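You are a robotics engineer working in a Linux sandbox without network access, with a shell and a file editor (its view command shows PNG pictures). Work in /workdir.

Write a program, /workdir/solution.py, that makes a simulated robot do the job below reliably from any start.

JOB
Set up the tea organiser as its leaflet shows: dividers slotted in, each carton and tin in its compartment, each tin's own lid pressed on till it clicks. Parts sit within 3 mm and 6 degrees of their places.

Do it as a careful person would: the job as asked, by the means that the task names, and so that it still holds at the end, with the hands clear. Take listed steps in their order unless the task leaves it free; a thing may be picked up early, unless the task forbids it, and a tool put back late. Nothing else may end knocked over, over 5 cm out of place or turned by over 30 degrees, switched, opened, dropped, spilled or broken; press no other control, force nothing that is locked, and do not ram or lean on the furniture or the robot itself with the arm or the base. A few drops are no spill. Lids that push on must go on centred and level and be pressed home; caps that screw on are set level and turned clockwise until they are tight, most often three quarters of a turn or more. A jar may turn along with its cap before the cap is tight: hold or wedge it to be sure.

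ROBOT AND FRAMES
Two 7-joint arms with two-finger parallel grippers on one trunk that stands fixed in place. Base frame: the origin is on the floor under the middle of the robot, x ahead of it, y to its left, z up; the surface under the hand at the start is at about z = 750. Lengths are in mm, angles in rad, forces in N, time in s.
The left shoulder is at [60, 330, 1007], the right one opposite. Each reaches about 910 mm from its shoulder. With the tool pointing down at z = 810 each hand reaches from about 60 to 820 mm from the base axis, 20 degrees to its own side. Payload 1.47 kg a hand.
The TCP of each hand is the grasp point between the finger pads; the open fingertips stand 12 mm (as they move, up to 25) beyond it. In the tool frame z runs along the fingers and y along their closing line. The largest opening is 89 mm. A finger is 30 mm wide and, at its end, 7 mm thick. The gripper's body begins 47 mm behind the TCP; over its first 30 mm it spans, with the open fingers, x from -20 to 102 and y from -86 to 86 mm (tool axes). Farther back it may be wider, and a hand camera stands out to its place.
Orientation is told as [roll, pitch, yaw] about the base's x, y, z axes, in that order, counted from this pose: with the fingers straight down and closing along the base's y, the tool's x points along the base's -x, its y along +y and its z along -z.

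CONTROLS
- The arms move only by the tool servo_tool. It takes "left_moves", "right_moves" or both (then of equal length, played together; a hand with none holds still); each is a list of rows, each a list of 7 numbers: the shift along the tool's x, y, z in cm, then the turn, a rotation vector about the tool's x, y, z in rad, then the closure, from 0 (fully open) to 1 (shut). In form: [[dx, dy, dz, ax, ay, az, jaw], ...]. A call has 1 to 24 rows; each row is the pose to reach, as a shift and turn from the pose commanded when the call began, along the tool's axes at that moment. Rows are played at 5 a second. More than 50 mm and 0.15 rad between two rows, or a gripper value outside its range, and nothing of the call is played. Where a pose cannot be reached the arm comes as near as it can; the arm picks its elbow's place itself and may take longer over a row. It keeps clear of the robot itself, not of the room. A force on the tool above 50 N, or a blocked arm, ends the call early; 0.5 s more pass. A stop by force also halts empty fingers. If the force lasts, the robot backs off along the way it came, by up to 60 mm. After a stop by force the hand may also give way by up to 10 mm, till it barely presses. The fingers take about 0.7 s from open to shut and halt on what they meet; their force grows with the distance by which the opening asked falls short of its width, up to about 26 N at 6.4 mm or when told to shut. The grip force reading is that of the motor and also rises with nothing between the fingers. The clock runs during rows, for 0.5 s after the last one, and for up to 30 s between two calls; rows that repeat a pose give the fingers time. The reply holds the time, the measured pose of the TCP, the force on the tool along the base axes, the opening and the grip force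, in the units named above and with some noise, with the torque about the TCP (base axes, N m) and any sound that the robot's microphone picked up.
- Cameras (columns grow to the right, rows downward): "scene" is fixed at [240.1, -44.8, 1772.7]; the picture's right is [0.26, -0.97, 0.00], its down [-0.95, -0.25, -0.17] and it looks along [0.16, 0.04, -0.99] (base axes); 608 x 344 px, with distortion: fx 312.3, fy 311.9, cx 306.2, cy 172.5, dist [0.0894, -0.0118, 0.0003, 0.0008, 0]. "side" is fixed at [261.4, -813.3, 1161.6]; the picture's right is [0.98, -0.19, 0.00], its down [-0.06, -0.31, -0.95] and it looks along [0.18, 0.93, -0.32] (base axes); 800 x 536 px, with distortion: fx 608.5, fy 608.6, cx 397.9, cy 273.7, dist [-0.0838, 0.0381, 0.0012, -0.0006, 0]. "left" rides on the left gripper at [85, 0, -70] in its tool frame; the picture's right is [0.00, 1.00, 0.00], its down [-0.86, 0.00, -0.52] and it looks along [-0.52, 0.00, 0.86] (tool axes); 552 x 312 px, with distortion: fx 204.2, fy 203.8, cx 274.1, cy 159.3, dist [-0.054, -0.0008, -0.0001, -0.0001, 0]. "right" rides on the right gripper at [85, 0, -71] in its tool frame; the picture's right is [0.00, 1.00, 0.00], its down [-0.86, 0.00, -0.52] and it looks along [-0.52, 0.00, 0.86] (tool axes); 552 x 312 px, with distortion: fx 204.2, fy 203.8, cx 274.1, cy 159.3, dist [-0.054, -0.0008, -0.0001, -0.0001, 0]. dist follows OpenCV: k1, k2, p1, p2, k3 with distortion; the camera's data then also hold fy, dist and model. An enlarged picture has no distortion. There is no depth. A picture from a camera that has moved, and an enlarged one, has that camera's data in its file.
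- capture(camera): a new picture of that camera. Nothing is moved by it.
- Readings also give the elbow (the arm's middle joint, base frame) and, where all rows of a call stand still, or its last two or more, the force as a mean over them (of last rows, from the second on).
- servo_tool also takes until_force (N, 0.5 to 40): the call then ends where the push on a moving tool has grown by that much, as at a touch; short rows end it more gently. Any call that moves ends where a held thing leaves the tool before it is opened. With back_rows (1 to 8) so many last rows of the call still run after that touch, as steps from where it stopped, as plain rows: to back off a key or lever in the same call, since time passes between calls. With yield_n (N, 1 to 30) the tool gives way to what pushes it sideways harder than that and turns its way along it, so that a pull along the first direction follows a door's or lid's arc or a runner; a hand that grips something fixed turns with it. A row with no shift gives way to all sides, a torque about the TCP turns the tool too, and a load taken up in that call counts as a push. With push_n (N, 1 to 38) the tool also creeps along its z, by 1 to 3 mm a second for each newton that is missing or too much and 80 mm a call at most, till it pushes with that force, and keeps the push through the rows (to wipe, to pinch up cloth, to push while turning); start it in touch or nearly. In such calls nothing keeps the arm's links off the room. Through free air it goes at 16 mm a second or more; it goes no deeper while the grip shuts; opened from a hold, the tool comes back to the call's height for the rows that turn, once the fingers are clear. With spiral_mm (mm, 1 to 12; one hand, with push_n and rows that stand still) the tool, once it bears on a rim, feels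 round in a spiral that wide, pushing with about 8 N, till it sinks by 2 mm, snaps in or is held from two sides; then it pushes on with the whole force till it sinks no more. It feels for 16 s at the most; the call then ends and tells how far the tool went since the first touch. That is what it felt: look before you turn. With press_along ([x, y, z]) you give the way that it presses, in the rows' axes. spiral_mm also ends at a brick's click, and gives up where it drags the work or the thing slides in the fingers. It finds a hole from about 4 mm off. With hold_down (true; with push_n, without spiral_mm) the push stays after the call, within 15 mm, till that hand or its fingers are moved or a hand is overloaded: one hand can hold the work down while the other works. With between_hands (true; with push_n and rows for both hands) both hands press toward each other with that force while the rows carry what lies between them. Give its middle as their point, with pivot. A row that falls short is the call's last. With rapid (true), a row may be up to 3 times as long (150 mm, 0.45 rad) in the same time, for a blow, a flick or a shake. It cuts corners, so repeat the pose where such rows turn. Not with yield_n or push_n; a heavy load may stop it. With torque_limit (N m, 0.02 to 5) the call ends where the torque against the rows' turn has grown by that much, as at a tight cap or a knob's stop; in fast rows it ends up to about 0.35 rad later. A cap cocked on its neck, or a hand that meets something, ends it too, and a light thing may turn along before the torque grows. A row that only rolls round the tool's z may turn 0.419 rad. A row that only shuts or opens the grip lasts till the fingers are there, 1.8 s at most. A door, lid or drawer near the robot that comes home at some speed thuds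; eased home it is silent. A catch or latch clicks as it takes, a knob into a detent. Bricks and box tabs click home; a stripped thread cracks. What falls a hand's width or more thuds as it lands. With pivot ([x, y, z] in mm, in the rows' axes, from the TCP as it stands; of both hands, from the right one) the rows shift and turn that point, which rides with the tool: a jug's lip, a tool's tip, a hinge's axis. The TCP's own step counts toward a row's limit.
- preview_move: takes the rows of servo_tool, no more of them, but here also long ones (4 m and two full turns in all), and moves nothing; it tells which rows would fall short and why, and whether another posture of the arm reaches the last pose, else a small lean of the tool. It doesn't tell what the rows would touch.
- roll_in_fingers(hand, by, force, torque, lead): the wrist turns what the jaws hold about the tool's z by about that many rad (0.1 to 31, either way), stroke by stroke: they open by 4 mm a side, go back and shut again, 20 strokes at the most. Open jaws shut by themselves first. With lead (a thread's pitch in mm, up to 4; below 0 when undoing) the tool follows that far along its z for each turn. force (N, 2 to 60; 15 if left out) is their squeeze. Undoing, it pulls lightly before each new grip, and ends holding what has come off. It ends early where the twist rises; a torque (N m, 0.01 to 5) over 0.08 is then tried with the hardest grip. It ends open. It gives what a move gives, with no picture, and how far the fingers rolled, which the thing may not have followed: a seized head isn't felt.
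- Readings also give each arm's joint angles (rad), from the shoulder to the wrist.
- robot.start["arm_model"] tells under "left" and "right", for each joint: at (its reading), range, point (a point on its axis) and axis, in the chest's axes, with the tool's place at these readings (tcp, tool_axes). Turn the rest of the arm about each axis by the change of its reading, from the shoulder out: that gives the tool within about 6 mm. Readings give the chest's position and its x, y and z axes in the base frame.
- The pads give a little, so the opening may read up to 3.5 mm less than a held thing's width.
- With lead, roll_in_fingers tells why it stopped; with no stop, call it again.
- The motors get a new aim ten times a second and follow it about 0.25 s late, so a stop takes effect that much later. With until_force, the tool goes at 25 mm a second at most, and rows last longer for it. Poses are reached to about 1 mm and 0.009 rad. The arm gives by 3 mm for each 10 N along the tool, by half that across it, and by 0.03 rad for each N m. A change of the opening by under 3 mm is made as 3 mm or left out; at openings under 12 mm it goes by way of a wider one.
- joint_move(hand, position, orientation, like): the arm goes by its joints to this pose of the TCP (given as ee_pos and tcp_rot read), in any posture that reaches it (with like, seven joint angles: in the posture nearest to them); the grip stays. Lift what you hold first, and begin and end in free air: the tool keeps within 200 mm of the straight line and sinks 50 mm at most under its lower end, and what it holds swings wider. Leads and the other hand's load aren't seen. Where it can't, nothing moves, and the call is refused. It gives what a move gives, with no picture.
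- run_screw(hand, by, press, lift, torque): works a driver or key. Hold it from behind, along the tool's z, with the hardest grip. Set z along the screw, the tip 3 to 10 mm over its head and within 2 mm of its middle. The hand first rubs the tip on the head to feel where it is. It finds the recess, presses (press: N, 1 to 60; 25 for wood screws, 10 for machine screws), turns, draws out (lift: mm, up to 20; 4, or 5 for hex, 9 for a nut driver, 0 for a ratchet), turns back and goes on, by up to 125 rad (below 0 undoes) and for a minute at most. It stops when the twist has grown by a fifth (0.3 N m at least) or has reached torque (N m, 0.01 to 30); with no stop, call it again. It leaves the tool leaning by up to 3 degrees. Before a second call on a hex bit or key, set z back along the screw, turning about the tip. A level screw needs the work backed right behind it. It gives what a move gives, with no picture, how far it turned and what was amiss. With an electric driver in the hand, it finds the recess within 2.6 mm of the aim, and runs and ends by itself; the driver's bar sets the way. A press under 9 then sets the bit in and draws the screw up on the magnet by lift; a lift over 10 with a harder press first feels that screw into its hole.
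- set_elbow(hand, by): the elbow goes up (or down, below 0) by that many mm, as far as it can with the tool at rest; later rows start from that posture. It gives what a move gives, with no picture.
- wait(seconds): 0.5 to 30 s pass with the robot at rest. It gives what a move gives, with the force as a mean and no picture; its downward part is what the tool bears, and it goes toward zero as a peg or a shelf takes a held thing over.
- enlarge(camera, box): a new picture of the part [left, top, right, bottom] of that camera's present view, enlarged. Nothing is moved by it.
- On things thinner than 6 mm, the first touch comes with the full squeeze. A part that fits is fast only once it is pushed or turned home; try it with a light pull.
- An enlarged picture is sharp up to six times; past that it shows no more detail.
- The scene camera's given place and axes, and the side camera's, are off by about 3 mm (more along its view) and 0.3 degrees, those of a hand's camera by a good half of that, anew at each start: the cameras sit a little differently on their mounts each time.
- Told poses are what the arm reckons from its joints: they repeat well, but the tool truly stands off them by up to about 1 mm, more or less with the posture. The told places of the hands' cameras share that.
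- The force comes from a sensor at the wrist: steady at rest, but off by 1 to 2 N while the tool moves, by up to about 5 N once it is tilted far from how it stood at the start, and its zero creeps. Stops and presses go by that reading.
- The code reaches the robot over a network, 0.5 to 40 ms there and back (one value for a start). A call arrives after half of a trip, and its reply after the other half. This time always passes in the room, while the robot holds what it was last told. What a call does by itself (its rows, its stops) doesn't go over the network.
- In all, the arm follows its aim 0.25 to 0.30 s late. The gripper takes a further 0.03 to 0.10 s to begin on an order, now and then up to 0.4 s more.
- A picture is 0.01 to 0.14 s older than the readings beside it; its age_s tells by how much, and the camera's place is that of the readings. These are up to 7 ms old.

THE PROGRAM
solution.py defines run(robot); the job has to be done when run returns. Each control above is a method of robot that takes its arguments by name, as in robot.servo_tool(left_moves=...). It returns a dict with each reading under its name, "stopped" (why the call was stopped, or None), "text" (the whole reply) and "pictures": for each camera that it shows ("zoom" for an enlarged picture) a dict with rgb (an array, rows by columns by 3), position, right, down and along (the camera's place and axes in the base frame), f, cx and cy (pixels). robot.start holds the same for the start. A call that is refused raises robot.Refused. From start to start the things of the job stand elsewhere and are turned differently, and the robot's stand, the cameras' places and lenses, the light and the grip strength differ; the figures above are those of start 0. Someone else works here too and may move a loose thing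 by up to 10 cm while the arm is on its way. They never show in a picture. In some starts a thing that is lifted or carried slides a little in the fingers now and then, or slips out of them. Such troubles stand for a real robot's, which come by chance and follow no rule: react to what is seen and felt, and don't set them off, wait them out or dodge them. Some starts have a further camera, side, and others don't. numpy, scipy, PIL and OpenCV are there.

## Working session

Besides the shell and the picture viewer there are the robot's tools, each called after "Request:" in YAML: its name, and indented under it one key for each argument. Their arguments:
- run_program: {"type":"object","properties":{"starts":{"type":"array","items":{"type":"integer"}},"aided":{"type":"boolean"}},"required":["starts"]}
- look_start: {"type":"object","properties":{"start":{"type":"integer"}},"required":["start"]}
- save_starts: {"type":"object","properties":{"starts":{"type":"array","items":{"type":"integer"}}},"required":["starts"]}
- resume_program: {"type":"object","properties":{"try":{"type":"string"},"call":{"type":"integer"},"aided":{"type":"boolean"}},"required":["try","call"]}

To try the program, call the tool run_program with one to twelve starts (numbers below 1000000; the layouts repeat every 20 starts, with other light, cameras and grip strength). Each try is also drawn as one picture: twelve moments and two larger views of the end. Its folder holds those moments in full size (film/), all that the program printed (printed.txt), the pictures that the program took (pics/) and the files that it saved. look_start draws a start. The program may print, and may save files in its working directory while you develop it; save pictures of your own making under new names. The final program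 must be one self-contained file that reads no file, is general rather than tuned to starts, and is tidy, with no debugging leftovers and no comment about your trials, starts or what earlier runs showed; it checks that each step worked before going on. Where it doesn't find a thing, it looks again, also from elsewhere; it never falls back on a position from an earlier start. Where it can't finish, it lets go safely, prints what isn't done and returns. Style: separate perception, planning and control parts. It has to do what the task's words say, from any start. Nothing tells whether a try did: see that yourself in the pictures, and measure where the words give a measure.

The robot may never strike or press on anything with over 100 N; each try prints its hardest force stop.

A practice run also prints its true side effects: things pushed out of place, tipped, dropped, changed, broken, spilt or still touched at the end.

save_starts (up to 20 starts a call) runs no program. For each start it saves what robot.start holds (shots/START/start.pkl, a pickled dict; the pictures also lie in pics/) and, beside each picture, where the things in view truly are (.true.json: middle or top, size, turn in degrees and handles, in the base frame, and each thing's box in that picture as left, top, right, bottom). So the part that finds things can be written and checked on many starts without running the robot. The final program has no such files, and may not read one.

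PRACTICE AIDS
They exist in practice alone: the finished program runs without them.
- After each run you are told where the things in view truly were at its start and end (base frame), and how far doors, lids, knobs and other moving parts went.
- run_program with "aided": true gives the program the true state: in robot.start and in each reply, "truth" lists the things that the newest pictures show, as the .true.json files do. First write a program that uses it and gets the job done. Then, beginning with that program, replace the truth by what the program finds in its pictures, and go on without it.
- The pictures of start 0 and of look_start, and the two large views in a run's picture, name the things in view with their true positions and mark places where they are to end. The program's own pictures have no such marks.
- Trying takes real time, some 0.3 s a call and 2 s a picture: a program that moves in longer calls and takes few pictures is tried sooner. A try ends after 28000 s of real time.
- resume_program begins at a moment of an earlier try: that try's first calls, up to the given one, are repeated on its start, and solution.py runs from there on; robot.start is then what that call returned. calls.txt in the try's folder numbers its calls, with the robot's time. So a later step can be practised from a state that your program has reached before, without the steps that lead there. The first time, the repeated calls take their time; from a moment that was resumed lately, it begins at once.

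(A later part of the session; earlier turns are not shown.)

View /workdir/runs/080_start137/film.png

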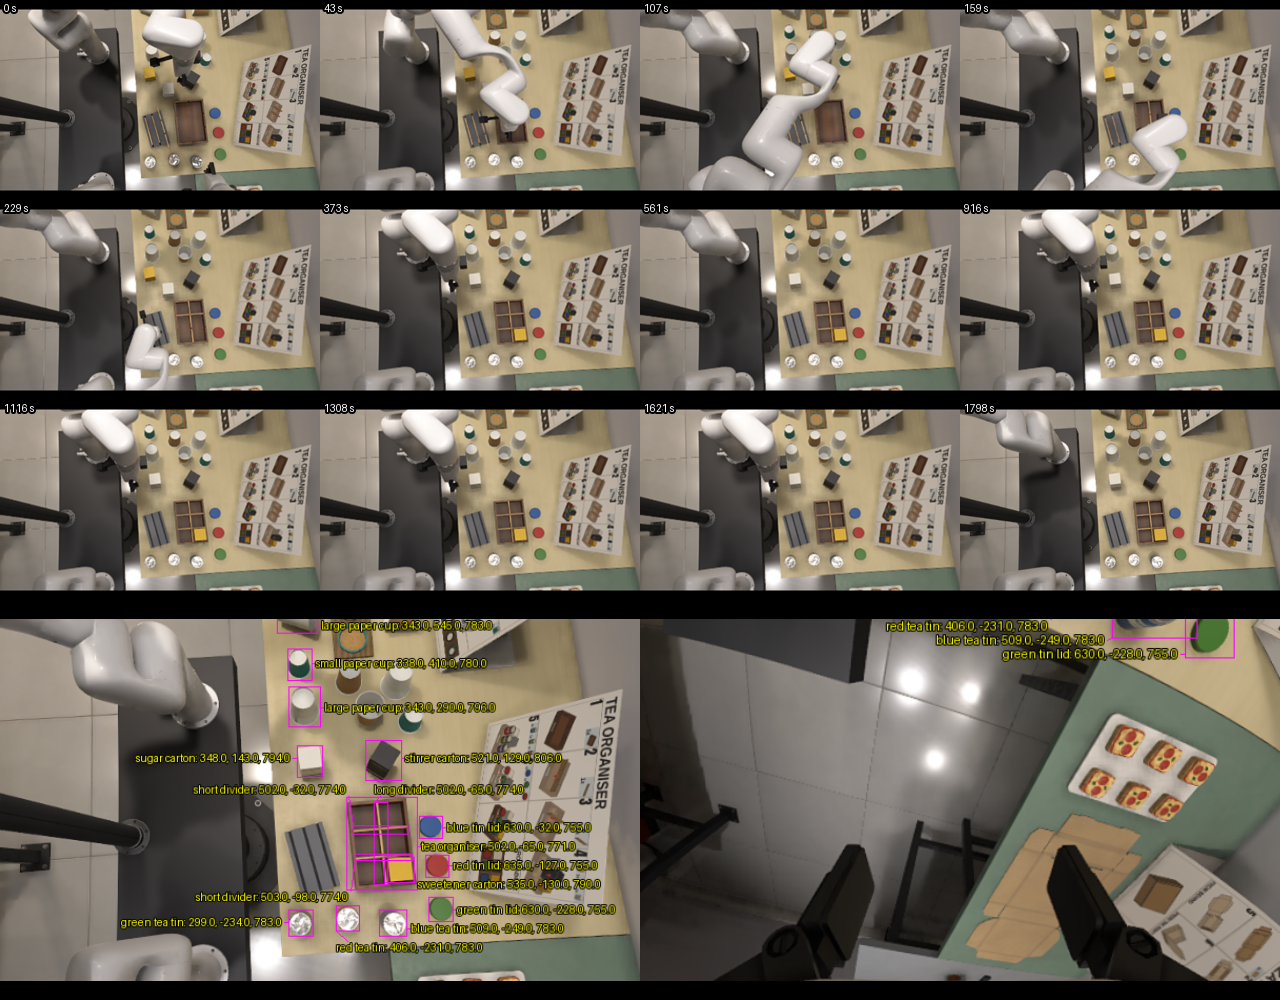

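```bash
cd /workdir && ls runs/080_start137 | head -20; sed -n 1,140p runs/080_start137/trace.txt | cut -c1-220
```

```text
calls.txt
cases.pkl
film
film.png
log.pkl
pics
printed.txt
solution.py
texts.pkl
trace.txt
1 t3    j r 0  [339.7, -469.7, 1059.5] [0.0, -0.002, -0.854] w 88.7 F [0.0, -0.1, 0.0] [0.01, 0.02, -0.01] q [-0.1 -0.6 -0.3 -2.6]   
2 t6    j l 0  [340.5, 469.2, 1059.9] [-0.003, 0.002, 0.965] w 88.7 F [0.1, 0.0, -0.2] [-0.01, 0.02, -0.01] q [-0.1 -0.6 -0.3 -2.5]   
4 t12    j r 0  [470.2, -270.3, 1059.8] [0.0, 0.002, 1.569] w 88.7 F [0.1, -0.2, 0.0] [0.01, 0.03, 0.0] q [-1.9  0.4  2.2  2. ]   
6 t17    j r 0  [274.6, -110.3, 1059.6] [0.002, 0.002, 0.0] w 88.7 F [0.2, -0.2, 0.3] [0.03, 0.03, -0.01] q [-1.7  0.7  2.7 -2. ]   
8 t21    j r 0  [339.9, -470.1, 1060.0] [0.004, 0.003, -1.262] w 88.7 F [-0.4, 0.0, 0.1] [-0.01, -0.05, 0.0] q [-0.1 -0.6 -0.3 -2.2]   
9 t28    j l 0  [470.2, 269.7, 1059.7] [-0.004, 0.002, -1.572] w 88.7 F [-0.1, 0.1, 0.0] [-0.02, -0.01, 0.0] q [-1.9  0.4  2.3  2. ]   
11 t33    j l 0  [274.7, 110.0, 1059.9] [-0.002, 0.002, 0.0] w 88.7 F [0.1, 0.0, 0.0] [-0.01, 0.0, 0.0] q [-1.7  0.7  2.7 -2. ]   
12 t0 find organiser(502.0 -66.3 750.0|90.3 t0.0) -> True
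12 t0 hunt organiser(502.0 -66.3 750.0|90.3 t0.0) -> None
13 t43    j l 0  [462.1, -66.4, 949.4] [0.002, 0.004, 0.005] w 88.7 F [-0.1, 0.2, -0.1] [-0.05, -0.03, 0.0] q [ 0.1  0.5  0.9 -2.1]   
14 t44    s l 2  [461.3, -66.8, 925.2] [0.0, 0.005, 0.007] w 88.7 F [-0.1, 0.2, 0.1] [-0.05, -0.03, -0.01] q [ 0.1  0.5  0.8 -2.1]   
16 t45    s l 2  [462.5, -66.4, 949.4] [0.0, 0.004, 0.007] w 88.7 F [-0.1, 0.2, -0.1] [-0.04, -0.02, -0.01] q [ 0.1  0.5  0.9 -2.1]   
17 t47    j l 0  [502.6, -106.4, 948.4] [0.002, 0.002, 1.578] w 88.7 F [-0.3, 0.1, 0.1] [-0.01, -0.06, -0.01] q [ 0.7  0.5  0.1 -0.7]   
18 t48    s l 2  [501.9, -106.2, 925.1] [0.003, 0.002, 1.576] w 88.7 F [-0.1, 0.1, -0.1] [-0.03, -0.03, -0.01] q [ 0.7  0.6  0.1 -0.7]   
20 t49    s l 2  [502.1, -106.3, 949.3] [0.002, 0.002, 1.576] w 88.7 F [-0.1, 0.1, 0.0] [-0.03, -0.02, -0.01] q [ 0.7  0.5  0.1 -0.7]   
21 t52    j l 0  [542.5, -66.4, 949.0] [0.004, -0.002, -3.138] w 88.7 F [-0.2, 0.2, -0.1] [-0.04, -0.03, 0.0] q [0.6 0.6 0.1 0.7]   
22 t52    s l 2  [542.0, -65.4, 924.9] [0.002, -0.002, -3.139] w 88.7 F [-0.4, 0.2, -0.1] [-0.05, -0.07, 0.0] q [0.6 0.6 0.1 0.7]   
24 t54    s l 2  [541.4, -66.4, 949.5] [0.004, -0.002, -3.139] w 88.7 F [-0.1, 0.0, 0.1] [-0.01, -0.02, -0.01] q [0.6 0.6 0.1 0.7]   
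25 t56    j l 0  [502.2, -25.8, 949.1] [0.0, -0.001, -1.564] w 88.7 F [-0.1, 0.2, -0.1] [-0.04, -0.02, -0.01] q [0.  0.4 0.8 2.5]   
26 t57    s l 2  [501.8, -26.4, 924.5] [-0.001, 0.0, -1.564] w 88.7 F [-0.2, 0.1, 0.0] [-0.03, -0.05, 0.0] q [0.  0.5 0.8 2.5]   
27 t0 calibrate -> [-0.79 -2.03  5.82 -0.   -0.    0.  ] fit(501.6 -65.2 750.0|90.7 t0.1) s0.91 n1243
27 t0 calibrate left -> 
28 t63    s l 2  [502.1, -26.1, 949.4] [0.0, -0.002, -1.566] w 88.7 F [-0.1, 0.0, -0.2] [-0.02, -0.04, 0.0] q [0.  0.4 0.8 2.5]   
29 t65    j l 0  [340.9, 469.2, 1059.7] [0.004, 0.002, -0.421] w 88.7 F [0.0, 0.2, -0.1] [-0.04, -0.02, 0.0] q [-0.4 -0.6 -0.   2.3]   
30 t68    j r 0  [461.5, -65.0, 948.7] [0.002, -0.004, 0.012] w 88.7 F [-0.3, -0.1, 0.2] [0.01, -0.03, 0.0] q [-0.7  0.2  1.3 -2.4]   
31 t69    s r 2  [461.4, -65.8, 924.8] [0.002, -0.002, 0.011] w 88.7 F [-0.2, -0.2, 0.2] [0.02, -0.02, 0.0] q [-0.6  0.2  1.3 -2.4]   
33 t70    s r 2  [461.5, -66.1, 948.6] [0.002, -0.004, 0.011] w 88.7 F [0.1, -0.1, 0.2] [0.01, 0.01, -0.01] q [-0.7  0.2  1.3 -2.4]   
34 t72    j r 0  [501.1, -25.4, 949.2] [-0.002, 0.004, -1.564] w 88.7 F [-0.2, -0.1, 0.3] [0.01, -0.03, -0.02] q [-0.2  0.4  0.9 -0.8]   
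35 t73    s r 2  [500.7, -25.7, 924.7] [-0.002, 0.004, -1.562] w 88.7 F [0.0, -0.1, 0.2] [-0.01, 0.0, -0.01] q [-0.2  0.4  0.9 -0.7]   
37 t74    s r 2  [500.6, -25.1, 949.7] [-0.002, 0.004, -1.562] w 88.7 F [-0.4, 0.0, 0.1] [-0.02, -0.06, 0.01] q [-0.2  0.4  1.  -0.7]   
38 t77    j r 0  [541.3, -64.2, 948.8] [-0.003, 0.0, -3.133] w 88.7 F [-0.4, -0.1, 0.4] [0.01, -0.07, -0.01] q [-0.2  0.4  0.9  0.7]   
39 t78    s r 2  [541.2, -65.2, 925.1] [-0.003, 0.0, -3.131] w 88.7 F [-0.3, 0.0, 0.1] [-0.01, -0.05, 0.0] q [-0.2  0.4  0.9  0.7]   
41 t79    s r 2  [541.9, -64.4, 948.9] [-0.003, 0.0, -3.131] w 88.7 F [-0.3, 0.0, 0.2] [-0.01, -0.03, -0.01] q [-0.2  0.4  0.9  0.7]   
42 t81    j r 0  [501.4, -105.2, 948.8] [-0.002, -0.003, 1.581] w 88.7 F [-0.3, -0.1, 0.2] [0.01, -0.05, -0.01] q [-0.6  0.3  1.2  2.2]   
43 t82    s r 2  [501.6, -105.2, 924.7] [-0.002, -0.003, 1.583] w 88.7 F [-0.3, -0.1, 0.3] [0.01, -0.04, -0.01] q [-0.6  0.3  1.2  2.3]   
44 t0 calibrate -> [-1.02 -1.43 -0.84 -0.   -0.   -0.  ] fit(501.8 -65.5 750.0|90.4 t0.0) s0.93 n1380
44 t0 calibrate right -> 
44 t0 find stand(334.7 -89.7 750.0|101.7 t0.0) -> True
44 t0 hunt stand(334.7 -89.7 750.0|101.7 t0.0) -> None
44 t0 find green lid(631.7 -229.5 750.0|-0.0 t0.0) -> True
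44 t0 hunt green lid(631.7 -229.5 750.0|-0.0 t0.0) -> None
44 t0 find red lid(636.4 -128.4 750.0|0.0 t0.0) -> True
44 t0 hunt red lid(636.4 -128.4 750.0|0.0 t0.0) -> None
44 t0 find blue lid(630.6 -32.6 750.0|-0.0 t0.0) -> True
44 t0 hunt blue lid(630.6 -32.6 750.0|-0.0 t0.0) -> None
44 t0 find green tin(299.0 -234.5 750.0|0.0 t0.0) -> True
44 t0 hunt green tin(299.0 -234.5 750.0|0.0 t0.0) -> None
44 t0 find red tin(406.5 -232.1 750.0|0.0 t0.0) -> True
44 t0 hunt red tin(406.5 -232.1 750.0|0.0 t0.0) -> None
44 t0 find blue tin(509.0 -250.0 750.0|-0.0 t0.0) -> True
44 t0 hunt blue tin(509.0 -250.0 750.0|-0.0 t0.0) -> None
44 t0 find sweetener carton(322.6 182.2 750.0|7.1 t0.0) -> True
44 t0 hunt sweetener carton(322.6 182.2 750.0|7.1 t0.0) -> None
44 t0 find stirrer carton(521.0 128.0 750.0|-33.3 t0.0) -> True
44 t0 hunt stirrer carton(521.0 128.0 750.0|-33.3 t0.0) -> None
44 t0 find sugar carton(407.1 91.7 750.0|0.9 t0.0) -> True
44 t0 hunt sugar carton(407.1 91.7 750.0|0.9 t0.0) -> None
45 t101    s r 2  [502.0, -105.5, 948.8] [-0.003, -0.003, 1.583] w 88.7 F [-0.2, 0.0, 0.3] [-0.01, -0.03, -0.02] q [-0.6  0.2  1.2  2.2]   
46 t102    s r 2  [502.0, -105.4, 948.7] [-0.002, -0.003, 1.583] w 88.7 F [-0.3, 0.1, 0.1] [-0.02, -0.05, -0.01] q [-0.6  0.2  1.2  2.2]   
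47 t103    j r 0  [424.5, 45.3, 969.1] [0.002, -0.003, 1.838] w 88.7 F [0.1, 0.0, 0.1] [0.0, 0.01, 0.01] q [-0.2  0.3  1.1  2.3]   
49 t106    j r 0  [438.9, 130.7, 968.6] [0.003, 0.0, -2.257] w 88.7 F [-0.2, 0.1, 0.2] [-0.02, -0.02, -0.01] q [0.6 0.5 0.4 0.1]   
51 t110    j r 0  [357.5, 99.8, 968.7] [0.002, 0.0, -0.079] w 88.7 F [0.0, 0.0, 0.6] [0.01, -0.01, -0.01] q [ 0.   0.3  1.1 -1.9]   
52 t0 look_around right -> 
52 t0 sight sugar carton(406.9 92.3 750.0|0.7 t0.0) -> True
52 t0 confirm sugar carton(406.9 92.3 750.0|0.7 t0.0) -> None
52 t0 find_front -> True
52 t0 survey -> None
52 t0 plan_move long divider(369.0 -82.6 754.0|101.7 t0.0) -> plan R w5 gap 4.5 grip(-10.5 0.0 43.1|-0.0 t180.0) dir[ 0.  0. -1.]
53 t117    j r 0  [371.4, -93.3, 948.9] [0.004, -0.002, 1.773] w 88.7 F [-0.1, -0.3, 0.1] [0.03, 0.0, 0.0] q [-1.3  0.5  2.1  2.4]   
53 t117 reach_for long divider(369.0 -82.6 754.0|101.7 t0.0) -> right
54 t0 sight long divider(369.2 -81.7 754.0|101.4 t0.0) -> True
54 t0 watch right long divider(369.2 -81.7 754.0|101.4 t0.0) -> 
55 t119    s r 2  [371.4, -93.2, 948.9] [0.004, -0.002, 1.773] w 13.6 F [-0.3, -0.1, 0.4] [-0.01, -0.04, 0.0] q [-1.3  0.5  2.1  2.4]   
56 t125    s r 3 {'until_force': 4.0} [370.8, -93.3, 825.2] [0.004, -0.002, 1.773] w 13.6 F [-0.1, -0.1, 0.4] [0.01, -0.02, 0.0] q [-1.   0.3  1.6  2.3]   
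57 t0 sight long divider(369.2 -81.8 754.0|101.4 t0.0) -> True
57 t0 watch right long divider(369.2 -81.8 754.0|101.4 t0.0) -> 
58 t126    wait [-0.1, 0.0, 0.0] [-0.01, -0.02, -0.01] [-0.1, 0.1, 0.0] [-0.02, -0.01, 0.0]
59 t127    wait [0.0, 0.1, -0.1] [-0.02, -0.01, -0.01] [-0.2, -0.1, 0.4] [0.01, -0.03, 0.0]
60 t128    wait [-0.1, 0.0, -0.2] [-0.01, -0.02, -0.01] [0.1, 0.0, 0.3] [-0.01, 0.01, 0.0]
60 t128    misfit [-0.84 -0.76  0.    4.    1.99  4.11]
61 t129    s r 3  [371.9, -92.2, 825.3] [0.004, -0.002, 1.773] w 13.6 F [-0.2, 0.3, 0.1] [-0.05, -0.02, 0.0] q [-0.9  0.3  1.6  2.3]   
61 t129    misfit [-0.18  0.5   0.    4.    1.99  4.11]
62 t131    s r 1 {'until_force': 4.0} [371.4, -92.2, 796.8] [0.004, -0.002, 1.773] w 13.6 F [-0.3, -0.2, 0.1] [0.03, -0.03, 0.0] q [-0.7  0.3  1.3  2.4]   
63 t132    s r 2  [371.5, -92.3, 796.7] [0.004, -0.002, 1.773] w 4.8 F [-0.2, -0.1, 0.3] [0.01, -0.03, -0.01] q [-0.7  0.3  1.3  2.4]   
64 t133    s r 2  [371.7, -92.7, 804.5] [0.004, -0.002, 1.773] w 4.8 F [-0.4, -0.1, -0.2] [0.0, -0.05, 0.0] q [-0.7  0.3  1.4  2.3]   
65 t134    wait [-0.1, 0.0, -0.1] [0.0, -0.02, -0.01] [-0.2, -0.1, -0.3] [0.0, -0.03, -0.01]
66 t135    wait [-0.1, 0.0, 0.0] [-0.01, -0.02, -0.01] [-0.3, 0.2, 0.0] [-0.03, -0.04, -0.01]
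67 t136    wait [-0.1, 0.0, -0.1] [0.0, -0.01, -0.01] [-0.1, 0.2, -0.1] [-0.04, 0.0, -0.01]
67 t136 lift_free right -> True
67 t136 take right long dividerNone -> None
68 t140    s r 17  [502.3, -76.1, 855.0] [0.002, -0.003, 1.583] w 4.8 F [0.0, 0.2, 0.0] [-0.04, -0.01, -0.01] q [-0.4  0.5  1.   2.4]   
70 t0 locate_held -> fit(502.1 -65.3 812.2|90.5 t0.1) s0.95 n91
70 t0    LOAD long divider change [ 0.1  0.   0.   0.  -0.   0.1] err [ 0.1 -0.3  0.2] tilt 0 0.1
71 t0 sight organiser(502.4 -65.6 750.0|-89.6 t0.0) -> True
71 t0    misfit [ 0.24 -0.36 -0.   -1.99  1.    1.89]
72 t142    s r 2 {'until_force': 4.0} [501.8, -76.0, 837.8] [0.002, -0.003, 1.583] w 4.8 F [-0.1, 0.1, 0.0] [-0.04, -0.01, 0.0] q [-0.4  0.5  1.   2.5]   
74 t0 locate_held -> fit(501.6 -65.2 795.0|90.5 t0.1) s0.95 n91
74 t0    LOAD long divider change [-0.  0.  0.  0. -0.  0.] err [-0.4 -0.2  0. ] tilt 0 0.1
74 t0 bring_over right -> None
75 t0 sight organiser(501.8 -65.5 750.0|-89.6 t0.0) -> True
75 t0    misfit [ 0.25 -0.18 -0.   -1.99  1.    1.51]
76 t143    wait [0.2, 0.2, 0.1] [-0.03, 0.02, 0.0] [-0.3, 0.0, 0.0] [-0.03, -0.03, -0.01]
77 t144    wait [0.2, 0.0, 0.0] [0.0, 0.03, 0.0] [-0.1, -0.2, 0.0] [0.01, -0.01, 0.0]
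78 t145    wait [0.2, 0.1, 0.1] [-0.02, 0.03, 0.0] [-0.1, 0.0, 0.3] [-0.02, 0.0, -0.01]
79 t151    s r 24 {'until_force': 4.0} [501.7, -76.2, 805.3] [0.003, -0.003, 1.583] w 4.8 F [-0.2, -0.2, 0.2] [0.03, -0.02, 0.01] q [-0.3  0.6  0.9  2.5]   
80 t153    s r 6 {'until_force': 4.0} [502.3, -76.1, 798.9] [0.002, -0.002, 1.583] w 4.8 F [-0.2, -0.1, 0.6] [-0.01, -0.02, 0.0] q [-0.3  0.6  0.9  2.5]  stopped in row 6 (right hand): the force on the tool changed by as
80 t153 put right -> 0.10
81 t154    s r 2  [501.6, -75.6, 799.0] [0.002, -0.002, 1.583] w 13.9 F [-0.2, 0.2, 0.1] [-0.04, -0.02, -0.01] q [-0.3  0.6  0.9  2.5]   
81 t154 move_to_seat right long divider(501.8 -65.5 756.0|90.4 t0.0) -> None
82 t155    s r 5  [502.1, -75.3, 949.1] [0.002, -0.002, 1.583] w 13.9 F [-0.2, 0.1, 0.2] [-0.02, -0.03, 0.0] q [-0.5  0.3  1.1  2.3]   
83 t157    s r 2  [501.8, -76.3, 948.9] [0.002, -0.002, 1.585] w 88.7 F [-0.1, 0.2, 0.1] [-0.04, 0.0, -0.02] q [-0.5  0.3  1.1  2.3]   
84 t0 sight organiser(501.9 -65.2 750.0|-89.4 t0.0) -> True
85 t0 sight long divider(501.9 -65.2 756.0|90.6 t0.0) -> True
85 t0 check right long divider(501.9 -65.2 756.0|90.6 t0.0) -> None
85 t0 CHECK long divider divider seen [0. 0.] true [0. 0.] doubt False
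85 t0 bring_home long divider(501.9 -65.2 756.0|90.6 t0.0) -> None
86 t158    s r 2  [501.8, -76.3, 948.9] [0.002, -0.002, 1.585] w 88.7 F [0.0, 0.0, 0.2] [-0.02, 0.01, -0.02] q [-0.5  0.3  1.1  2.3]   
87 t159    j r 0  [502.2, -114.9, 969.4] [-0.003, -0.004, 1.497] w 88.7 F [-0.2, 0.0, 0.2] [-0.01, -0.01, 0.0] q [-0.8  0.2  1.3  2.3]   
89 t162    j r 0  [544.5, -38.9, 969.2] [0.0, 0.0, -2.601] w 88.7 F [0.0, 0.1, 0.2] [-0.02, -0.01, 0.0] q [-0.1  0.4  0.8  0.2]   
91 t166    j r 0  [457.9, -41.3, 969.1] [-0.002, -0.002, -0.413] w 88.7 F [-0.2, 0.3, 0.0] [-0.05, -0.03, -0.01] q [-0.6  0.3  1.4 -1.9]   
92 t0 look_around right -> 
92 t0 sight organiser(501.9 -64.9 750.0|-89.6 t0.0) -> True
92 t0 sight long divider(501.9 -64.9 756.0|90.4 t0.0) -> True
92 t0 inspect -> None
92 t0 plan_move left short divider(334.7 -89.7 754.0|101.7 t0.0) -> plan R w5 gap 4.5 grip(-22.0 0.0 43.1|180.0 t180.0) dir[ 0.  0. -1.]
93 t169    j r 0  [338.4, -111.3, 949.2] [0.0, -0.002, -1.37] w 88.7 F [-0.2, 0.1, 0.2] [-0.02, -0.01, -0.01] q [-1.6  0.5  2.4 -0.8]   
93 t169 reach_for left short divider(334.7 -89.7 754.0|101.7 t0.0) -> right
94 t0 sight left short divider(335.0 -88.9 754.0|101.5 t0.0) -> True
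94 t0 watch right left short divider(335.0 -88.9 754.0|101.5 t0.0) -> 
95 t171    s r 2  [338.6, -111.1, 949.2] [-0.002, -0.004, -1.368] w 13.9 F [-0.1, 0.0, 0.2] [0.01, 0.0, -0.01] q [-1.6  0.5  2.4 -0.8]   
96 t176    s r 3 {'until_force': 4.0} [339.1, -111.3, 825.2] [-0.002, -0.004, -1.368] w 13.9 F [0.0, 0.1, 0.3] [-0.03, 0.01, -0.01] q [-1.5  0.2  2.1 -0.9]   
97 t0 sight left short divider(335.0 -88.8 754.0|101.5 t0.0) -> True
97 t0 watch right left short divider(335.0 -88.8 754.0|101.5 t0.0) -> 
98 t178    wait [-0.1, -0.1, -0.1] [0.02, -0.01, 0.0] [-0.3, 0.3, 0.3] [-0.06, -0.05, -0.01]
99 t178    wait [-0.2, 0.0, -0.2] [0.0, -0.02, 0.0] [-0.1, 0.3, 0.2] [-0.06, -0.01, 0.0]
100 t180    wait [-0.1, 0.1, -0.2] [0.0, -0.01, 0.0] [-0.2, -0.1, 0.1] [0.0, -0.02, -0.01]
100 t180    misfit [ 1.    0.49  0.   -1.99  4.    2.84]
101 t181    s r 3  [339.5, -110.3, 825.2] [-0.002, -0.004, -1.368] w 13.9 F [-0.3, 0.1, 0.3] [-0.02, -0.03, -0.01] q [-1.5  0.2  2.1 -0.9]   
101 t181    misfit [ 0.1  -0.1   0.   -1.99  4.    2.84]
102 t182    s r 1 {'until_force': 4.0} [339.6, -110.0, 796.6] [-0.002, -0.004, -1.368] w 13.9 F [-0.3, 0.1, 0.2] [-0.05, -0.03, -0.01] q [-1.4  0.1  2.  -1. ]   
```

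```bash
cd /workdir && cat src/c_*.py
```

```text
from b_models import *
# ======================================================================================
# Perception
# ======================================================================================

WORK_AREA = np.array([(170.0, -440.0), (820.0, 420.0)])
STANDING = np.array([30, 30, 1.0, 0.002, 0.002, 0.5])     # how far a fit may stray from its guess
HELD = np.array([3, 3, 3, 0.02, 0.02, 0.02])
HELD_FAST = np.array([3, 3, 1, 1e-4, 1e-4, 0.02])
HELD_EDGE_ON = np.array([3, 1, 0.01, 1e-4, 1e-4, 0.02])
ANY_WAY = np.array([8, 8, 8, 0.2, 0.2, 0.2])
FLAT = np.array([8, 8, 1, 1e-4, 1e-4, 0.2])
FAR = 2000.0
GREYS = ('white', 'black', 'metal')
TABLE_TINT = np.array([0.09, -0.26])                      # log of red/green and blue/green


def ramp(value, low, high):
    return np.clip((value - low) / (high - low), 0, 1)


def colour_match(colour, tone):
    """From 0 to 1, how well tones (redness, blueness, lightness against the table's) fit a colour."""
    red, blue, light = np.moveaxis(tone, -1, 0)
    neutral = ramp(abs(red + 0.04), 0.13, 0.09) * ramp(abs(blue - 0.15), 0.23, 0.17)
    dark, lit = ramp(light - 2.2 * blue, -0.95, -1.15), ramp(light, -0.9, -0.7)
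    warmth = red + 0.5 * blue                              # the same for a wood in light and in shade
    rules = {
        'red': lambda: ramp(red, 0.3, 0.42) * ramp(blue, -0.3, -0.2),
        'green': lambda: ramp(red, -0.15, -0.25) * ramp(blue, -0.02, -0.12),
        'blue': lambda: ramp(blue, 0.34, 0.42) * ramp(red, -0.1, -0.17),
        'yellow': lambda: ramp(blue, -0.35, -0.5) * ramp(abs(red - 0.12), 0.22, 0.14),
        'white': lambda: neutral * (1 - dark) * ramp(blue, 0.06, 0.11),
        'black': lambda: neutral * dark,
        'metal': lambda: neutral * ramp(blue, 0.06, 0.11),
        'walnut': lambda: ramp(abs(warmth - 0.2), 0.115, 0.085) * ramp(abs(blue + 0.12), 0.38, 0.3),
        'pine': lambda: ramp(abs(warmth - 0.072), 0.055, 0.032) * ramp(abs(blue + 0.14), 0.28, 0.2),
        'table': lambda: ramp(np.hypot(red, blue * 0.7), 0.11, 0.07) * ramp(blue, 0.095, 0.06) * lit,
        'mat': lambda: ramp(np.hypot(red + 0.3, blue - 0.1), 0.14, 0.09) * lit,
    }
    return rules[colour]()


class View:
    """One picture with its camera.  Blockers are bodies in front of the scene, such as the hand."""

    def __init__(self, picture, told=None, correction=np.zeros(6), blockers=(), table_tone=None):
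        axes = np.column_stack([picture['right'], picture['down'], picture['along']])
        self.told = told or Pose(picture['position'], Rotation.from_matrix(axes).as_matrix())
        self.camera = self.told.nudged(correction)
        self.focal = np.array([picture['f'], picture.get('fy', picture['f'])])
        self.centre = np.array([picture['cx'], picture['cy']])
        self.radial = np.asarray(picture.get('dist', (0.0, 0.0)))[:2]
        self.rgb = np.asarray(picture['rgb'], np.float32)
        self.size = np.array(self.rgb.shape[1::-1])
        self.blockers = list(blockers)
        self.table_tone = table_tone
        self._cache = {}

    def project(self, points, camera=None):
        camera = camera or self.camera
        local = (points - camera.p) @ camera.R
        flat = local[..., :2] / np.maximum(local[..., 2:], 1e-3)
        r2 = np.minimum((flat ** 2).sum(axis=-1, keepdims=True), 4.0)
        return self.centre + self.focal * flat * (1 + self.radial[0] * r2 + self.radial[1] * r2 ** 2)

    def pixels_per_mm(self, point):
        return self.focal[0] / max(30.0, (point - self.camera.p) @ self.camera.R[:, 2])

    def contains(self, pixels, margin=2):
        return ((pixels >= margin) & (pixels <= self.size - 1 - margin)).all(axis=-1)

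    def sees(self, points, solids=()):
        seen = self.contains(self.project(points), 4)
        for solid in (*self.blockers, *solids):
            seen[seen] = solid.entry(self.camera.p, points[seen]) > 1
        return seen

    @staticmethod
    def sample(image, pixels):
        table = pixels.reshape(len(pixels), -1, 2).astype(np.float32)
        values = cv2.remap(image, table, None, cv2.INTER_LINEAR, borderMode=cv2.BORDER_REPLICATE)
        return values.reshape(pixels.shape[:-1] + image.shape[2:])

    def cached(self, key, make):
        if key not in self._cache:
            self._cache[key] = make()
        return self._cache[key]

    def raw_tone(self):
        red, green, blue = np.log(cv2.GaussianBlur(self.rgb, (0, 0), 0.8) + 2).transpose(2, 0, 1)
        return np.dstack([red - green, blue - green, np.maximum(np.maximum(red, blue), green)])

    def measure_table_tone(self):
        """The commonest table-like tone of the work area, which takes out the camera's cast."""
        spots = grid(np.arange(280, 680, 6.0), np.arange(-230, 280, 6.0), [TABLE]).reshape(-1, 3)
        tones = self.sample(self.raw_tone(), self.project(spots[self.sees(spots)]))
        tones = tones[tones[:, 2] > np.percentile(tones[:, 2], 45)]
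        tint = TABLE_TINT
        for radius in (0.16, 0.1, 0.06, 0.05):
            gaps = np.linalg.norm(tones[:, :2] - tint, axis=1)
            near = tones[gaps <= max(radius, gaps.min())]
            tint = np.median(near[:, :2], axis=0)
        return np.array([*tint, np.median(near[:, 2]) - max(tint[0], 0)], np.float32)

    def mask(self, colour):
        tone = self.cached('tone', lambda: self.cached('raw', self.raw_tone) - self.table_tone)
        return self.cached(colour, lambda: colour_match(colour, tone).astype(np.float32))

    def surface(self, part):
        """Which pixels look like the part."""
        mask = self.mask(part.colour)
        return np.maximum(mask, self.mask('metal')) if part.kind == 'tin' else mask

    def depth(self, solids):
        """For each pixel, the depth of the nearest of the solids, or FAR."""
        coarse = grid(np.arange(0, self.size[1] + 3, 3.0), np.arange(0, self.size[0] + 3, 3.0))
        bent = flat = (coarse[..., ::-1] - self.centre) / self.focal
        for _ in range(5):
            r2 = (flat ** 2).sum(axis=-1, keepdims=True)
            flat = bent / (1 + self.radial[0] * r2 + self.radial[1] * r2 ** 2)
        ends = self.camera @ (FAR * np.dstack([flat, np.ones(flat.shape[:2])]))
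        depth = (FAR * first_hit(solids, self.camera.p, ends)).astype(np.float32)
        return depth.repeat(3, axis=0).repeat(3, axis=1)[1:self.size[1] + 1, 1:self.size[0] + 1]

    def silhouette(self, solids):
        return (self.depth(solids) < FAR).astype(np.float32)

    def clear(self, pixels):
        """Whether the pixels show the scene, being in the picture and not behind a blocker."""
        blocked = self.cached('blocked', lambda: self.silhouette(self.blockers))
        return self.contains(pixels) & (self.sample(blocked, pixels) < 0.5)

    def edge_field(self, blur):
        """The direction of edges as a doubled angle, about equally strong for all clear edges."""
        def make():
            smooth = np.log(cv2.GaussianBlur(self.rgb, (0, 0), max(0.7, 0.6 * blur)) + 20)
            dy, dx = np.gradient(smooth, axis=(0, 1))
            xx, yy, xy = (dx * dx).sum(axis=2), (dy * dy).sum(axis=2), (dx * dy).sum(axis=2)
            floor = (0.07 / max(1.0, 0.6 * blur)) ** 2
            return cv2.GaussianBlur(np.dstack([xx - yy, 2 * xy]) / (xx + yy + floor)[..., None],
                                    (0, 0), 0.6 * blur)
        return self.cached(('edges', blur), make)


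def frame_around(view, pixels):
    """The box of the view's picture to enlarge so that it shows the pixels."""
    low, high = np.maximum(pixels.min(axis=0), 0), np.minimum(pixels.max(axis=0), view.size)
    size = view.size * np.clip(((high - low) / view.size).max(), 1 / 6, 1.0)
    corner = np.clip((low + high - size) / 2, 0, view.size - size)
    return [int(v) for v in (*corner, *(corner + size))]


# ---- Fitting a shape's edges to pictures ---------------------------------------------

@dataclass
class Fit:
    pose: Pose
    support: float            # the share of the edges in sight that the pictures bear out
    count: int                # how many edge samples were in sight


def visible_edges(view, shape, pose, solids):
    """The shape's edge samples in sight (own frame), their pixels and their normals in the picture."""
    eye = pose.inverse() @ view.camera.p
    edges = shape.outline(eye)
    own = [solid.placed(pose, -0.25) for solid in shape.solids]
    rays = edges[:, :3] - eye
    end_on = abs((rays * edges[:, 3:]).sum(axis=1)) > 0.98 * np.linalg.norm(rays, axis=1)
    edges = edges[view.sees(pose @ edges[:, :3], [*own, *solids]) & ~end_on]
    pixels = view.project(pose @ edges[:, :3])
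    run = view.project(pose @ (edges[:, :3] + 0.5 * edges[:, 3:])) - pixels
    run /= np.linalg.norm(run, axis=1, keepdims=True) + 1e-9
    return edges[:, :3], pixels, np.c_[-run[:, 1], run[:, 0]]


def nearest_edges(view, pixels, normals, reach):
    """The offset along each normal to the likeliest edge within reach, and that edge's strength."""
    steps = np.arange(-np.ceil(reach) - 2, np.ceil(reach) + 2.1, 0.5)
    runs = np.c_[normals[:, 1], -normals[:, 0]]
    taps = (pixels[:, None, None] + normals[:, None, None] * steps[:, None, None]
            + runs[:, None, None] * np.arange(-2, 2.1)[:, None])
    profile = view.sample(view.rgb, taps).mean(axis=2)
    slope = 2 * ndimage.gaussian_filter1d(profile, 1.3, axis=1, order=1, mode='nearest')
    slope = np.linalg.norm(slope, axis=2)
    strength = slope / (profile.mean(axis=2) + 30)
    peaks = (slope == ndimage.maximum_filter1d(slope, 3, axis=1)) & (abs(steps) <= reach + 0.25)
    merit = np.sqrt(strength) * peaks * np.exp(-0.5 * (steps / reach) ** 2)
    rows, best = np.arange(len(pixels)), np.clip(merit.argmax(axis=1), 1, len(steps) - 2)
    before, at, after = (slope[rows, best + k] for k in (-1, 0, 1))
    fraction = np.clip(0.5 * (before - after) / np.minimum(before - 2 * at + after, -1e-6), -1, 1)
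    return steps[best] + 0.5 * fraction, (strength * peaks)[rows, best]


def edge_equations(view, shape, pose, solids, reach_mm):
    """Weighted linear equations for twists of the part and of the camera, and which edges agree."""
    points, pixels, normals = visible_edges(view, shape, pose, solids)
    if len(points) == 0:
        return np.zeros((0, 12)), np.zeros(0), np.zeros(0, bool)
    scale = view.pixels_per_mm(pose @ shape.middle)
    reach = max(1.5, reach_mm * scale)
    offsets, strength = nearest_edges(view, pixels, normals, reach)
    columns = []
    for k, twist in enumerate(np.tile(np.diag([0.01] * 3 + [1e-4] * 3), (2, 1))):
        moved = (view.project(pose.nudged(twist) @ points) if k < 6
                 else view.project(pose @ points, view.camera.nudged(twist)))
        columns.append(((moved - pixels) * normals).sum(axis=1) / twist.max())
    weights = np.sqrt(ramp(strength, 0.015, 0.08) / (1 + (offsets / (0.35 * reach)) ** 2))
    agreeing = (strength > 0.025) & (abs(offsets) < max(1.0, 0.5 * scale))
    return np.column_stack(columns) * weights[:, None], offsets * weights, agreeing


def refine(shape, guess, views, solids=(), freedom=STANDING, reaches=(2.5, 1.5, 1.0, 0.6, 0.6)):
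    """Moves the guess until the shape's edges lie on the pictures' edges."""
    pose = guess
    prior = np.kron(np.eye(2), turn(-UP * guess.yaw) @ guess.R) / freedom[:, None]
    for reach in reaches:
        found = [edge_equations(view, shape, pose, solids, reach) for view in views]
        slopes, offsets, agreeing = (np.concatenate(column) for column in zip(*found))
        slopes[:, 5] *= shape.symmetry > 0        # a round part's edges tell nothing of its turn
        system = np.vstack([slopes[:, :6], prior])
        wanted = np.r_[offsets, -prior @ guess.twist_to(pose)]
        pose = pose.nudged(np.linalg.lstsq(system, wanted, rcond=None)[0])
    return Fit(pose, agreeing.mean() if len(agreeing) else 0.0, len(agreeing))


def best_of(shape, poses, shifts, views, solids, step):
    """Of the poses, each tried at every shift, the one whose edges best meet those in the pictures."""
    best_score, best = -np.inf, poses[0]
    for pose in poses:
        scores, count = np.zeros(len(shifts)), 20
        for view in views:
            points, _, normals = visible_edges(view, shape, pose, solids)
            if len(points) == 0:
                continue
            blur = 2.0 ** np.round(np.log2(np.clip(0.7 * step * view.pixels_per_mm(pose.p), 1, 8)))
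            doubled = np.c_[normals[:, 0] ** 2 - normals[:, 1] ** 2, 2 * normals.prod(axis=1)]
            pixels = view.project(pose @ points + shifts[:, None])
            scores += (view.sample(view.edge_field(blur), pixels) * doubled).sum(axis=(1, 2))
            count += len(points)
        if scores.max() / count > best_score:
            best_score, best = scores.max() / count, pose.shifted(shifts[scores.argmax()])
    return best


def locate(shape, guess, views, solids=(), reach=8.0, swing=0.05, freedom=STANDING):
    """Finds a part that stands within reach (mm) and swing (rad) of the guess."""
    step = max(1.5, reach / 6)
    span = np.arange(-np.ceil(reach / step), np.ceil(reach / step) + 0.5) * step
    turns = int(np.ceil(swing * shape.size[0] / 2 / step)) if shape.symmetry else 0
    poses = [Pose(guess.p, turn(UP * angle) @ guess.R)
             for angle in np.linspace(-swing, swing, 2 * turns + 1) * bool(turns)]
    start = best_of(shape, poses, grid(span, span, [0.0]).reshape(-1, 3), views, solids, step)
    fits = [refine(shape, pose, views, solids, freedom) for pose in (guess, start)]
    return max(fits, key=lambda fit: fit.support)


def colour_profile(view, strip):
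    """The mean colour of each row of a strip of points, on a logarithmic scale."""
    return np.log(view.sample(view.rgb, view.project(strip)).mean(axis=1) + 25)


def colour_change(profile, blur):
    """How fast the colour changes from each row of a profile to the next."""
    return np.linalg.norm(ndimage.gaussian_filter1d(profile, blur, axis=0, order=1), axis=1)


def top_sides(top, view):
    """The middle and the width of a divider's top, which runs along the x axis of the pose."""
    across = np.arange(-6, 6, 0.025)
    strip = top @ grid(np.arange(-7, 7, 0.15), across, [0.0])[:, :, 0].swapaxes(0, 1)
    change = colour_change(colour_profile(view, strip), 3)
    pairs = np.outer(change, change) * (abs(across - across[:, None] - 4.6) < 0.8)
    first, second = across[list(np.unravel_index(pairs.argmax(), pairs.shape))]
    return (first + second) / 2, second - first


def top_end(top, view):
    """Where along the x axis of the pose a divider's top breaks off.  Edges that run on to both sides of
    it belong to the background and do not tell how strong the end's own edge must be."""
    along, aside = np.arange(-13, 20, 0.1), np.linspace(3.5, 5.5, 9)
    on, beside = (colour_profile(view, top @ grid(along, across, [0.0])[:, :, 0])
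                  for across in (np.linspace(-1.5, 1.5, 13), np.r_[-aside, aside]))
    change = colour_change(on, 5)
< truncated lines 285-590 >
...6.0, 100), (3.5, 50), (2.0, 25), (1.0, 12)):
        kept = distinct(shape, middles, axes, merits, keep, 2 * step + 4)
        middles, axes, rows = middles[kept], axes[kept], np.arange(len(kept))
        evidence.blur(max(step / 2, evidence.spacing / 5))
        for _ in range(8):
            moves = random.normal(size=(len(kept), 16, 6)) * step * random.random((len(kept), 16, 1))
            moves[:, 0] = 0
            middles = (middles[:, None] + moves[..., :3]).reshape(-1, 3)
            levers = np.sqrt(radius ** 2 - np.square(shape.size) / 4)
            axes = axes.repeat(16, axis=0) @ turn(moves[..., 3:].reshape(-1, 3) / levers)
            merits = evidence.merit(middles, axes)
            best = merits.reshape(-1, 16).argmax(axis=1) + 16 * rows
            middles, axes, merits = middles[best], axes[best], merits[best]
    return [Pose(middles[k] - axes[k] @ shape.middle, axes[k])
            for k in distinct(shape, middles, axes, merits, count, 4.0)]


def distinct(shape, middles, axes, merits, count, gap):
    """The indices of the best poses that differ from each other by about the gap."""
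    halves = np.array(shape.size) / 2
    spreads = (axes * halves) @ axes.transpose(0, 2, 1)
    features = np.c_[middles, spreads.reshape(-1, 9)]
    merits, kept = merits.copy(), []
    while len(kept) < count and np.isfinite(merits.max()):
        kept.append(merits.argmax())
        merits[np.linalg.norm(features - features[kept[-1]], axis=1) < gap] = -np.inf
    return kept


def mark_contrast(shape, pose, views, solids):
    """How clearly the shape's marks show where the pose puts them."""
    first, second, normals = shape.marks.transpose(1, 0, 2)
    first, second, normals = pose @ first, pose @ second, normals @ pose.R.T
    contrast, total = 0.0, 0.5
    for view in views:
        weights = np.maximum((unit(view.camera.p - first) * normals).sum(axis=1), 0) ** 4
        weights *= view.sees(first, solids) & view.sees(second, solids)
        colours = [np.log(view.sample(view.rgb, view.project(points)) + 20) for points in (first, second)]
        contrast += weights @ np.linalg.norm(colours[0] - colours[1], axis=1)
        total += weights.sum()
    return contrast / total


def right_way_up(shape, pose, evidence, solids):
    """The pose or its upside-down twin, by what shows of the part; in doubt the more upright one."""
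    def likelihood(twin):
        if shape.kind == 'tin':
            return evidence.merit_of(twin)
        if shape.kind == 'closed tin':
            return refine(shape, twin, evidence.views, solids, ANY_WAY).support + 0.03 * twin.R[2, 2]
        return mark_contrast(shape, twin, evidence.views, solids) + 0.1 * twin.R[2, 2]

    return max(pose, pose @ Pose(2 * shape.middle, np.diag([1, -1, -1])), key=likelihood)


def laid_flat(shape, pose, evidence):
    """The pose, turned the shortest way onto a face or its round wall, and set on what is just under it."""
    up = pose.R[2]
    face = max(np.eye(3) if shape.symmetry else (UP, unit(up * (1, 1, 0))), key=lambda face: abs(face @ up))
    hinge = np.cross(pose.R @ face * np.sign(face @ up), UP)
    axes = turn(unit(hinge) * np.arcsin(np.linalg.norm(hinge))) @ pose.R
    flat = Pose(pose @ shape.middle - axes @ shape.middle, axes)
    gap = evidence.gaps(flat @ shape.points).min()
    return flat.shifted(-UP * gap * (abs(gap) < 8))


def search_any_way(part, views, area, scene, guesses):
    """The best fit of a part in the area, however it lies, or None.  Lying flat is taken as likelier."""
    shape, evidence, solids = part.shape, Evidence(part, views, area, scene), scene.solids(part)
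    spans = [np.arange(-reach, reach + 1, 2.0) for reach in (22 if shape.kind == 'divider' else 6, 6, 6)]
    offsets = grid(*spans).reshape(-1, 3)
    options = []
    for pose in [*guesses, *likely_poses(shape, evidence, 5)]:
        pose = right_way_up(shape, pose, evidence, solids)
        pose = refine(shape, pose, views, solids, ANY_WAY, (5.0, 3.5, 2.5, 2.5)).pose
        for start, freedom, odds in ((pose, ANY_WAY, 1.0), (laid_flat(shape, pose, evidence), FLAT, 1.1)):
            start = best_of(shape, [start], offsets @ start.R.T, views, solids, 2.0)
            fit = refine(shape, right_way_up(shape, start, evidence, solids), views, solids, freedom)
            options.append((odds * fit.support * evidence.merit_of(fit.pose), fit))
    merit, fit = max(options, key=lambda option: option[0])
    gap = (fit.pose @ shape.points)[:, 2].min() - TABLE
    fit.pose = fit.pose.shifted(-UP * gap * (-6.0 < gap < 2.0))
    return fit if merit > 0.1 else None


# ---- Markings ----------------------------------------------------------------------------

def plate_contrast(pose, views, solids):
    """How clearly a name plate stands out in hue on the organiser's front wall; 0 if none sees that wall."""
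    plate, wall = (pose @ grid(along, [-70.8], [14, 21, 28]).reshape(-1, 3)
                   for along in (np.arange(-20, 21, 4.0), [-70, -60, -50, 50, 60, 70]))
    contrasts = [0.0]
    for view in views:
        ray = view.camera.p - plate.mean(axis=0)
        if -ray @ pose.R[:, 1] > 0.15 * np.linalg.norm(ray) and view.sees(np.r_[plate, wall], solids).all():
            tones = view.cached('raw', view.raw_tone)
            on, beside = (view.sample(tones, view.project(spots)).mean(axis=0) for spots in (plate, wall))
            contrasts.append(np.linalg.norm((on - beside)[:2]))
    return max(contrasts)


def label_contrast(view, foot, solids):
    """For each degree round a tin, how much its wall at the label's height stands out from the wall below
    and above.  It is nan where something may be in the way."""
    levels = np.r_[16, 18, 20, 27:46:2, 51, 53]
    points = foot + 26.0 * circle(1, 0, 360)[:, None] + np.outer(levels, UP)
    seen = view.sees(points.reshape(-1, 3), [solid.placed(Pose(), 1.5) for solid in solids])
    below, band, above = np.split(np.log(view.sample(view.rgb, view.project(points)) + 100), [3, -2], axis=1)
    share = ramp(levels[3:-2, None], 18, 52)
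    plain = (1 - share) * below.mean(axis=1, keepdims=True) + share * above.mean(axis=1, keepdims=True)
    contrast = np.linalg.norm(band - plain, axis=2).mean(axis=1)
    return np.where(seen.reshape(360, -1).all(axis=1), contrast, np.nan)


def read_label(sightings, solids):
    """The likeliest yaw at which a tin's label is its front, and whether an end of it, seen head-on,
    settles that.  Each sighting is a view, with the place of the tin's foot as that view shows it."""
    angles = np.radians(np.arange(360))
    rays = np.array([view.camera.p - foot for view, foot in sightings])
    askew = abs(wrap(angles - np.arctan2(rays[:, 1], rays[:, 0])[:, None]))
    contrasts = np.array([label_contrast(view, foot, solids) for view, foot in sightings])
    before, after = (np.mean([np.roll(contrasts, way * k, axis=1) for k in range(1, 7)], axis=0)
                     for way in (1, -1))
    steps = np.nan_to_num([after - 2 * before, before - 2 * after]) * (askew < 0.5)
    if steps.max() > 0.1:
        end, _, degree = np.unravel_index(steps.argmax(), steps.shape)
        return angles[degree] + (LABEL_SPAN, -LABEL_SPAN)[end] + np.pi / 2, True
    evidence = np.nansum((ramp(contrasts, 0.04, 0.09) - 0.5) * (askew < 0.77), axis=0)
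    scores = (abs(wrap(angles[:, None] - angles)) < LABEL_SPAN) @ evidence
    return np.angle(np.exp(1j * angles[scores > scores.max() - 0.5]).sum()) + np.pi / 2, False


# ---- The scene ---------------------------------------------------------------------------

class Scene:
    """What is known of the table: the kit's parts, and the tops of whatever else stands about."""

    def __init__(self):
        self.organiser = Part('organiser', organiser_shape(), 'walnut')
        self.stand = Part('stand', stand_shape(), 'black')
        self.steps = leaflet_steps(self.organiser)
        self.parts = [self.organiser, self.stand, *(part for step in self.steps for part in step)]
        self.table = None         # the space over the table top, as a solid
        self.clutter = np.zeros((0, 3))

    def of_kind(self, *kinds):
        return [part for kind in kinds for part in self.parts if part.kind == kind]

    def known(self, *without):
        return [part for part in self.parts if part.pose and part not in without]

    def riders(self, part):
        return [other for other in self.parts if other.holder is part]

    def solids(self, *without):
        return [solid for part in self.known(*without) for solid in part.solids(-0.25)]

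    def obstacles(self, *without):
        return np.vstack([self.clutter, *(part.pose @ part.shape.points for part in self.known(*without))])

    def move(self, part, pose):
        """Gives the part a new pose, and so all that rests in it."""
        for rider in self.riders(part):
            self.move(rider, pose @ (part.pose.inverse() @ rider.pose))
        part.pose = pose

    @staticmethod
    def close(lid):
        """Once a lid has clicked, it is but a piece of its tin."""
        lid.home.shape = closed_tin_shape()
        lid.pose, lid.holder, lid.doubted = None, None, False

    def sight(self, part, views):
        """Looks for an upright part close to where it should be.  Returns whether it is there.
        Shade and glare may hide a colour; on the bare table a whole outline is proof enough."""
        solids = self.solids(part)
        fit = locate(part.shape, part.pose, views, solids, 8.0, 16 / part.shape.size[0])
        coloured = part.kind not in ('lid', 'carton') or colour_share(part, fit.pose, views, solids) > 0.2
        outlined = part.holder is None and fit.support > 0.9
        if fit.support < 0.55 or fit.count < 20 or not (coloured or outlined):
            return False
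        if part.kind != 'divider' or part.holder is not part.home:      # else its grooves tell its place
            self.move(part, fit.pose.levelled(part.pose.p[2]))
        return True

    def find(self, part, views, area=WORK_AREA):
        """Searches the area for a part that stands on the table."""
        fit = search(part, views, area, self.solids(part, *self.riders(part)), self.table)
        if fit is None or fit.support < 0.5:
            return False
        yaw = fit.pose.yaw
        if part.pose and part.shape.symmetry:
            yaw = part.pose.yaw + wrap(yaw - part.pose.yaw, part.shape.symmetry)
        self.move(part, Pose.level(*fit.pose.p[:2], TABLE, yaw))
        return True

    def follow(self, part, views, area):
        """Finds a part that stands on the table, at its last place or else in the area.
        The stand is always searched for, as its slots would also fit it to a place a little way off."""
        return (part is not self.stand and self.sight(part, views)) or self.find(part, views, area)

    def refind(self, part, views, area, least_support=0.52):
        """Finds a part that may have been moved, alone or with its holder, or that may have fallen."""
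        if part.home is None:
            return self.follow(part, views, area)
        base = part.holder and (part.holder.holder or part.holder)
        if base and self.refind(base, views, area) and self.sight(part, views):
            return True
        self.sight(self.organiser, views)
        seat = part.home.pose @ part.place
        fit = search_any_way(part, views, area, self, [part.pose, seat])
        if fit is None or fit.support < least_support:
            return False
        part.pose, part.holder, part.label_read = fit.pose, None, False
        if part.at_home(2.5 if part.kind in ('divider', 'lid') else 7.0, 0.2):
            part.pose = seat if part.kind == 'divider' else fit.pose.levelled(seat.p[2])
            part.holder = part.home
        return True

    def recheck(self, parts, views, area):
        """Brings up to date those of the parts that stand on the table in the area."""
        for part in parts:
            inside = ((area[0] < part.pose.p[:2]) & (part.pose.p[:2] < area[1])).all()
            if inside and part.holder is None and part.upright:
                self.follow(part, views, area)

    def find_dividers(self, views):
        """Tells which of the stand's three slots holds the long divider."""
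        long, *short = self.of_kind('divider')
        slots = [self.stand.pose @ Pose((0, k * STAND_PITCH, STAND_FLOOR)) for k in (-1, 0, 1)]
        slots.sort(key=lambda slot: np.linalg.norm(slot.p - self.organiser.pose.p))
        supports = [refine(long.shape, slot, views, self.solids(long, *short)).support for slot in slots]
        slots.insert(0, slots.pop(int(np.argmax(supports))))
        for divider, slot in zip([long, *short], slots):
            divider.pose, divider.holder = slot, self.stand

    def find_front(self, views):
        """Turns the organiser's frame so that its front is the wall with the name plate."""
        poses = [self.organiser.pose @ Pose.level(0, 0, 0, yaw) for yaw in (0, np.pi)]
        contrasts = [plate_contrast(pose, views, self.solids()) for pose in poses]
        self.organiser.pose = poses[int(np.argmax(contrasts))]
        return max(contrasts) > max(0.12, 2 * min(contrasts))

    def find_table(self, views):
        """Outlines the table top, as far as it lies in the work area."""
        xs, ys = (np.arange(low - 60, high + 60, 5.0) for low, high in WORK_AREA.T)
        masks = [view.mask('table') for view in views]
        share = plan_view(views, masks, [0 * mask for mask in masks], xs, ys, TABLE)
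        patches, _ = ndimage.label(ndimage.binary_opening(share > 0.65, iterations=2))
        sizes = np.bincount(patches.ravel())
        sides = ConvexHull(grid(xs, ys)[(patches > 0) & (sizes[patches] > 0.05 * sizes[1:].max())]).equations
        self.table = Solid(sides * (1, 1, 0), -sides[:, 2])

    def map_clutter(self, views):
        """Marks the space over the table through which hardly any view shows the table."""
        cell, layer = 5.0, 13.0
        voxels = grid(*(np.arange(low, high + 60, cell) for low, high in WORK_AREA.T),
                      TABLE + np.arange(0, 105, layer))
        bare, count = np.zeros((2, *voxels.shape[:3]))
        for view in views:
            pixels = view.project(voxels)
            known = view.silhouette([solid for part in self.known() for solid in part.solids(4.0)])
            telling = view.clear(pixels) & (view.sample(known, pixels) < 0.5)
            bare += telling * view.sample(np.maximum(view.mask('table'), view.mask('mat')), pixels)
            count += telling
        filled = bare < 0.3 * count
        inland = self.table.distance(voxels[:, :, 0]) < -15
        feet = ndimage.binary_opening(filled[:, :, 1] & inland, iterations=2)
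        filled &= ndimage.binary_dilation(feet, iterations=2)[..., None]
        filled = with_leaflet(np.maximum.accumulate(filled[..., ::-1], axis=2)[..., ::-1], voxels, feet)
        self.clutter = voxels[filled & ~ndimage.binary_erosion(filled)] + UP * layer / 2
```

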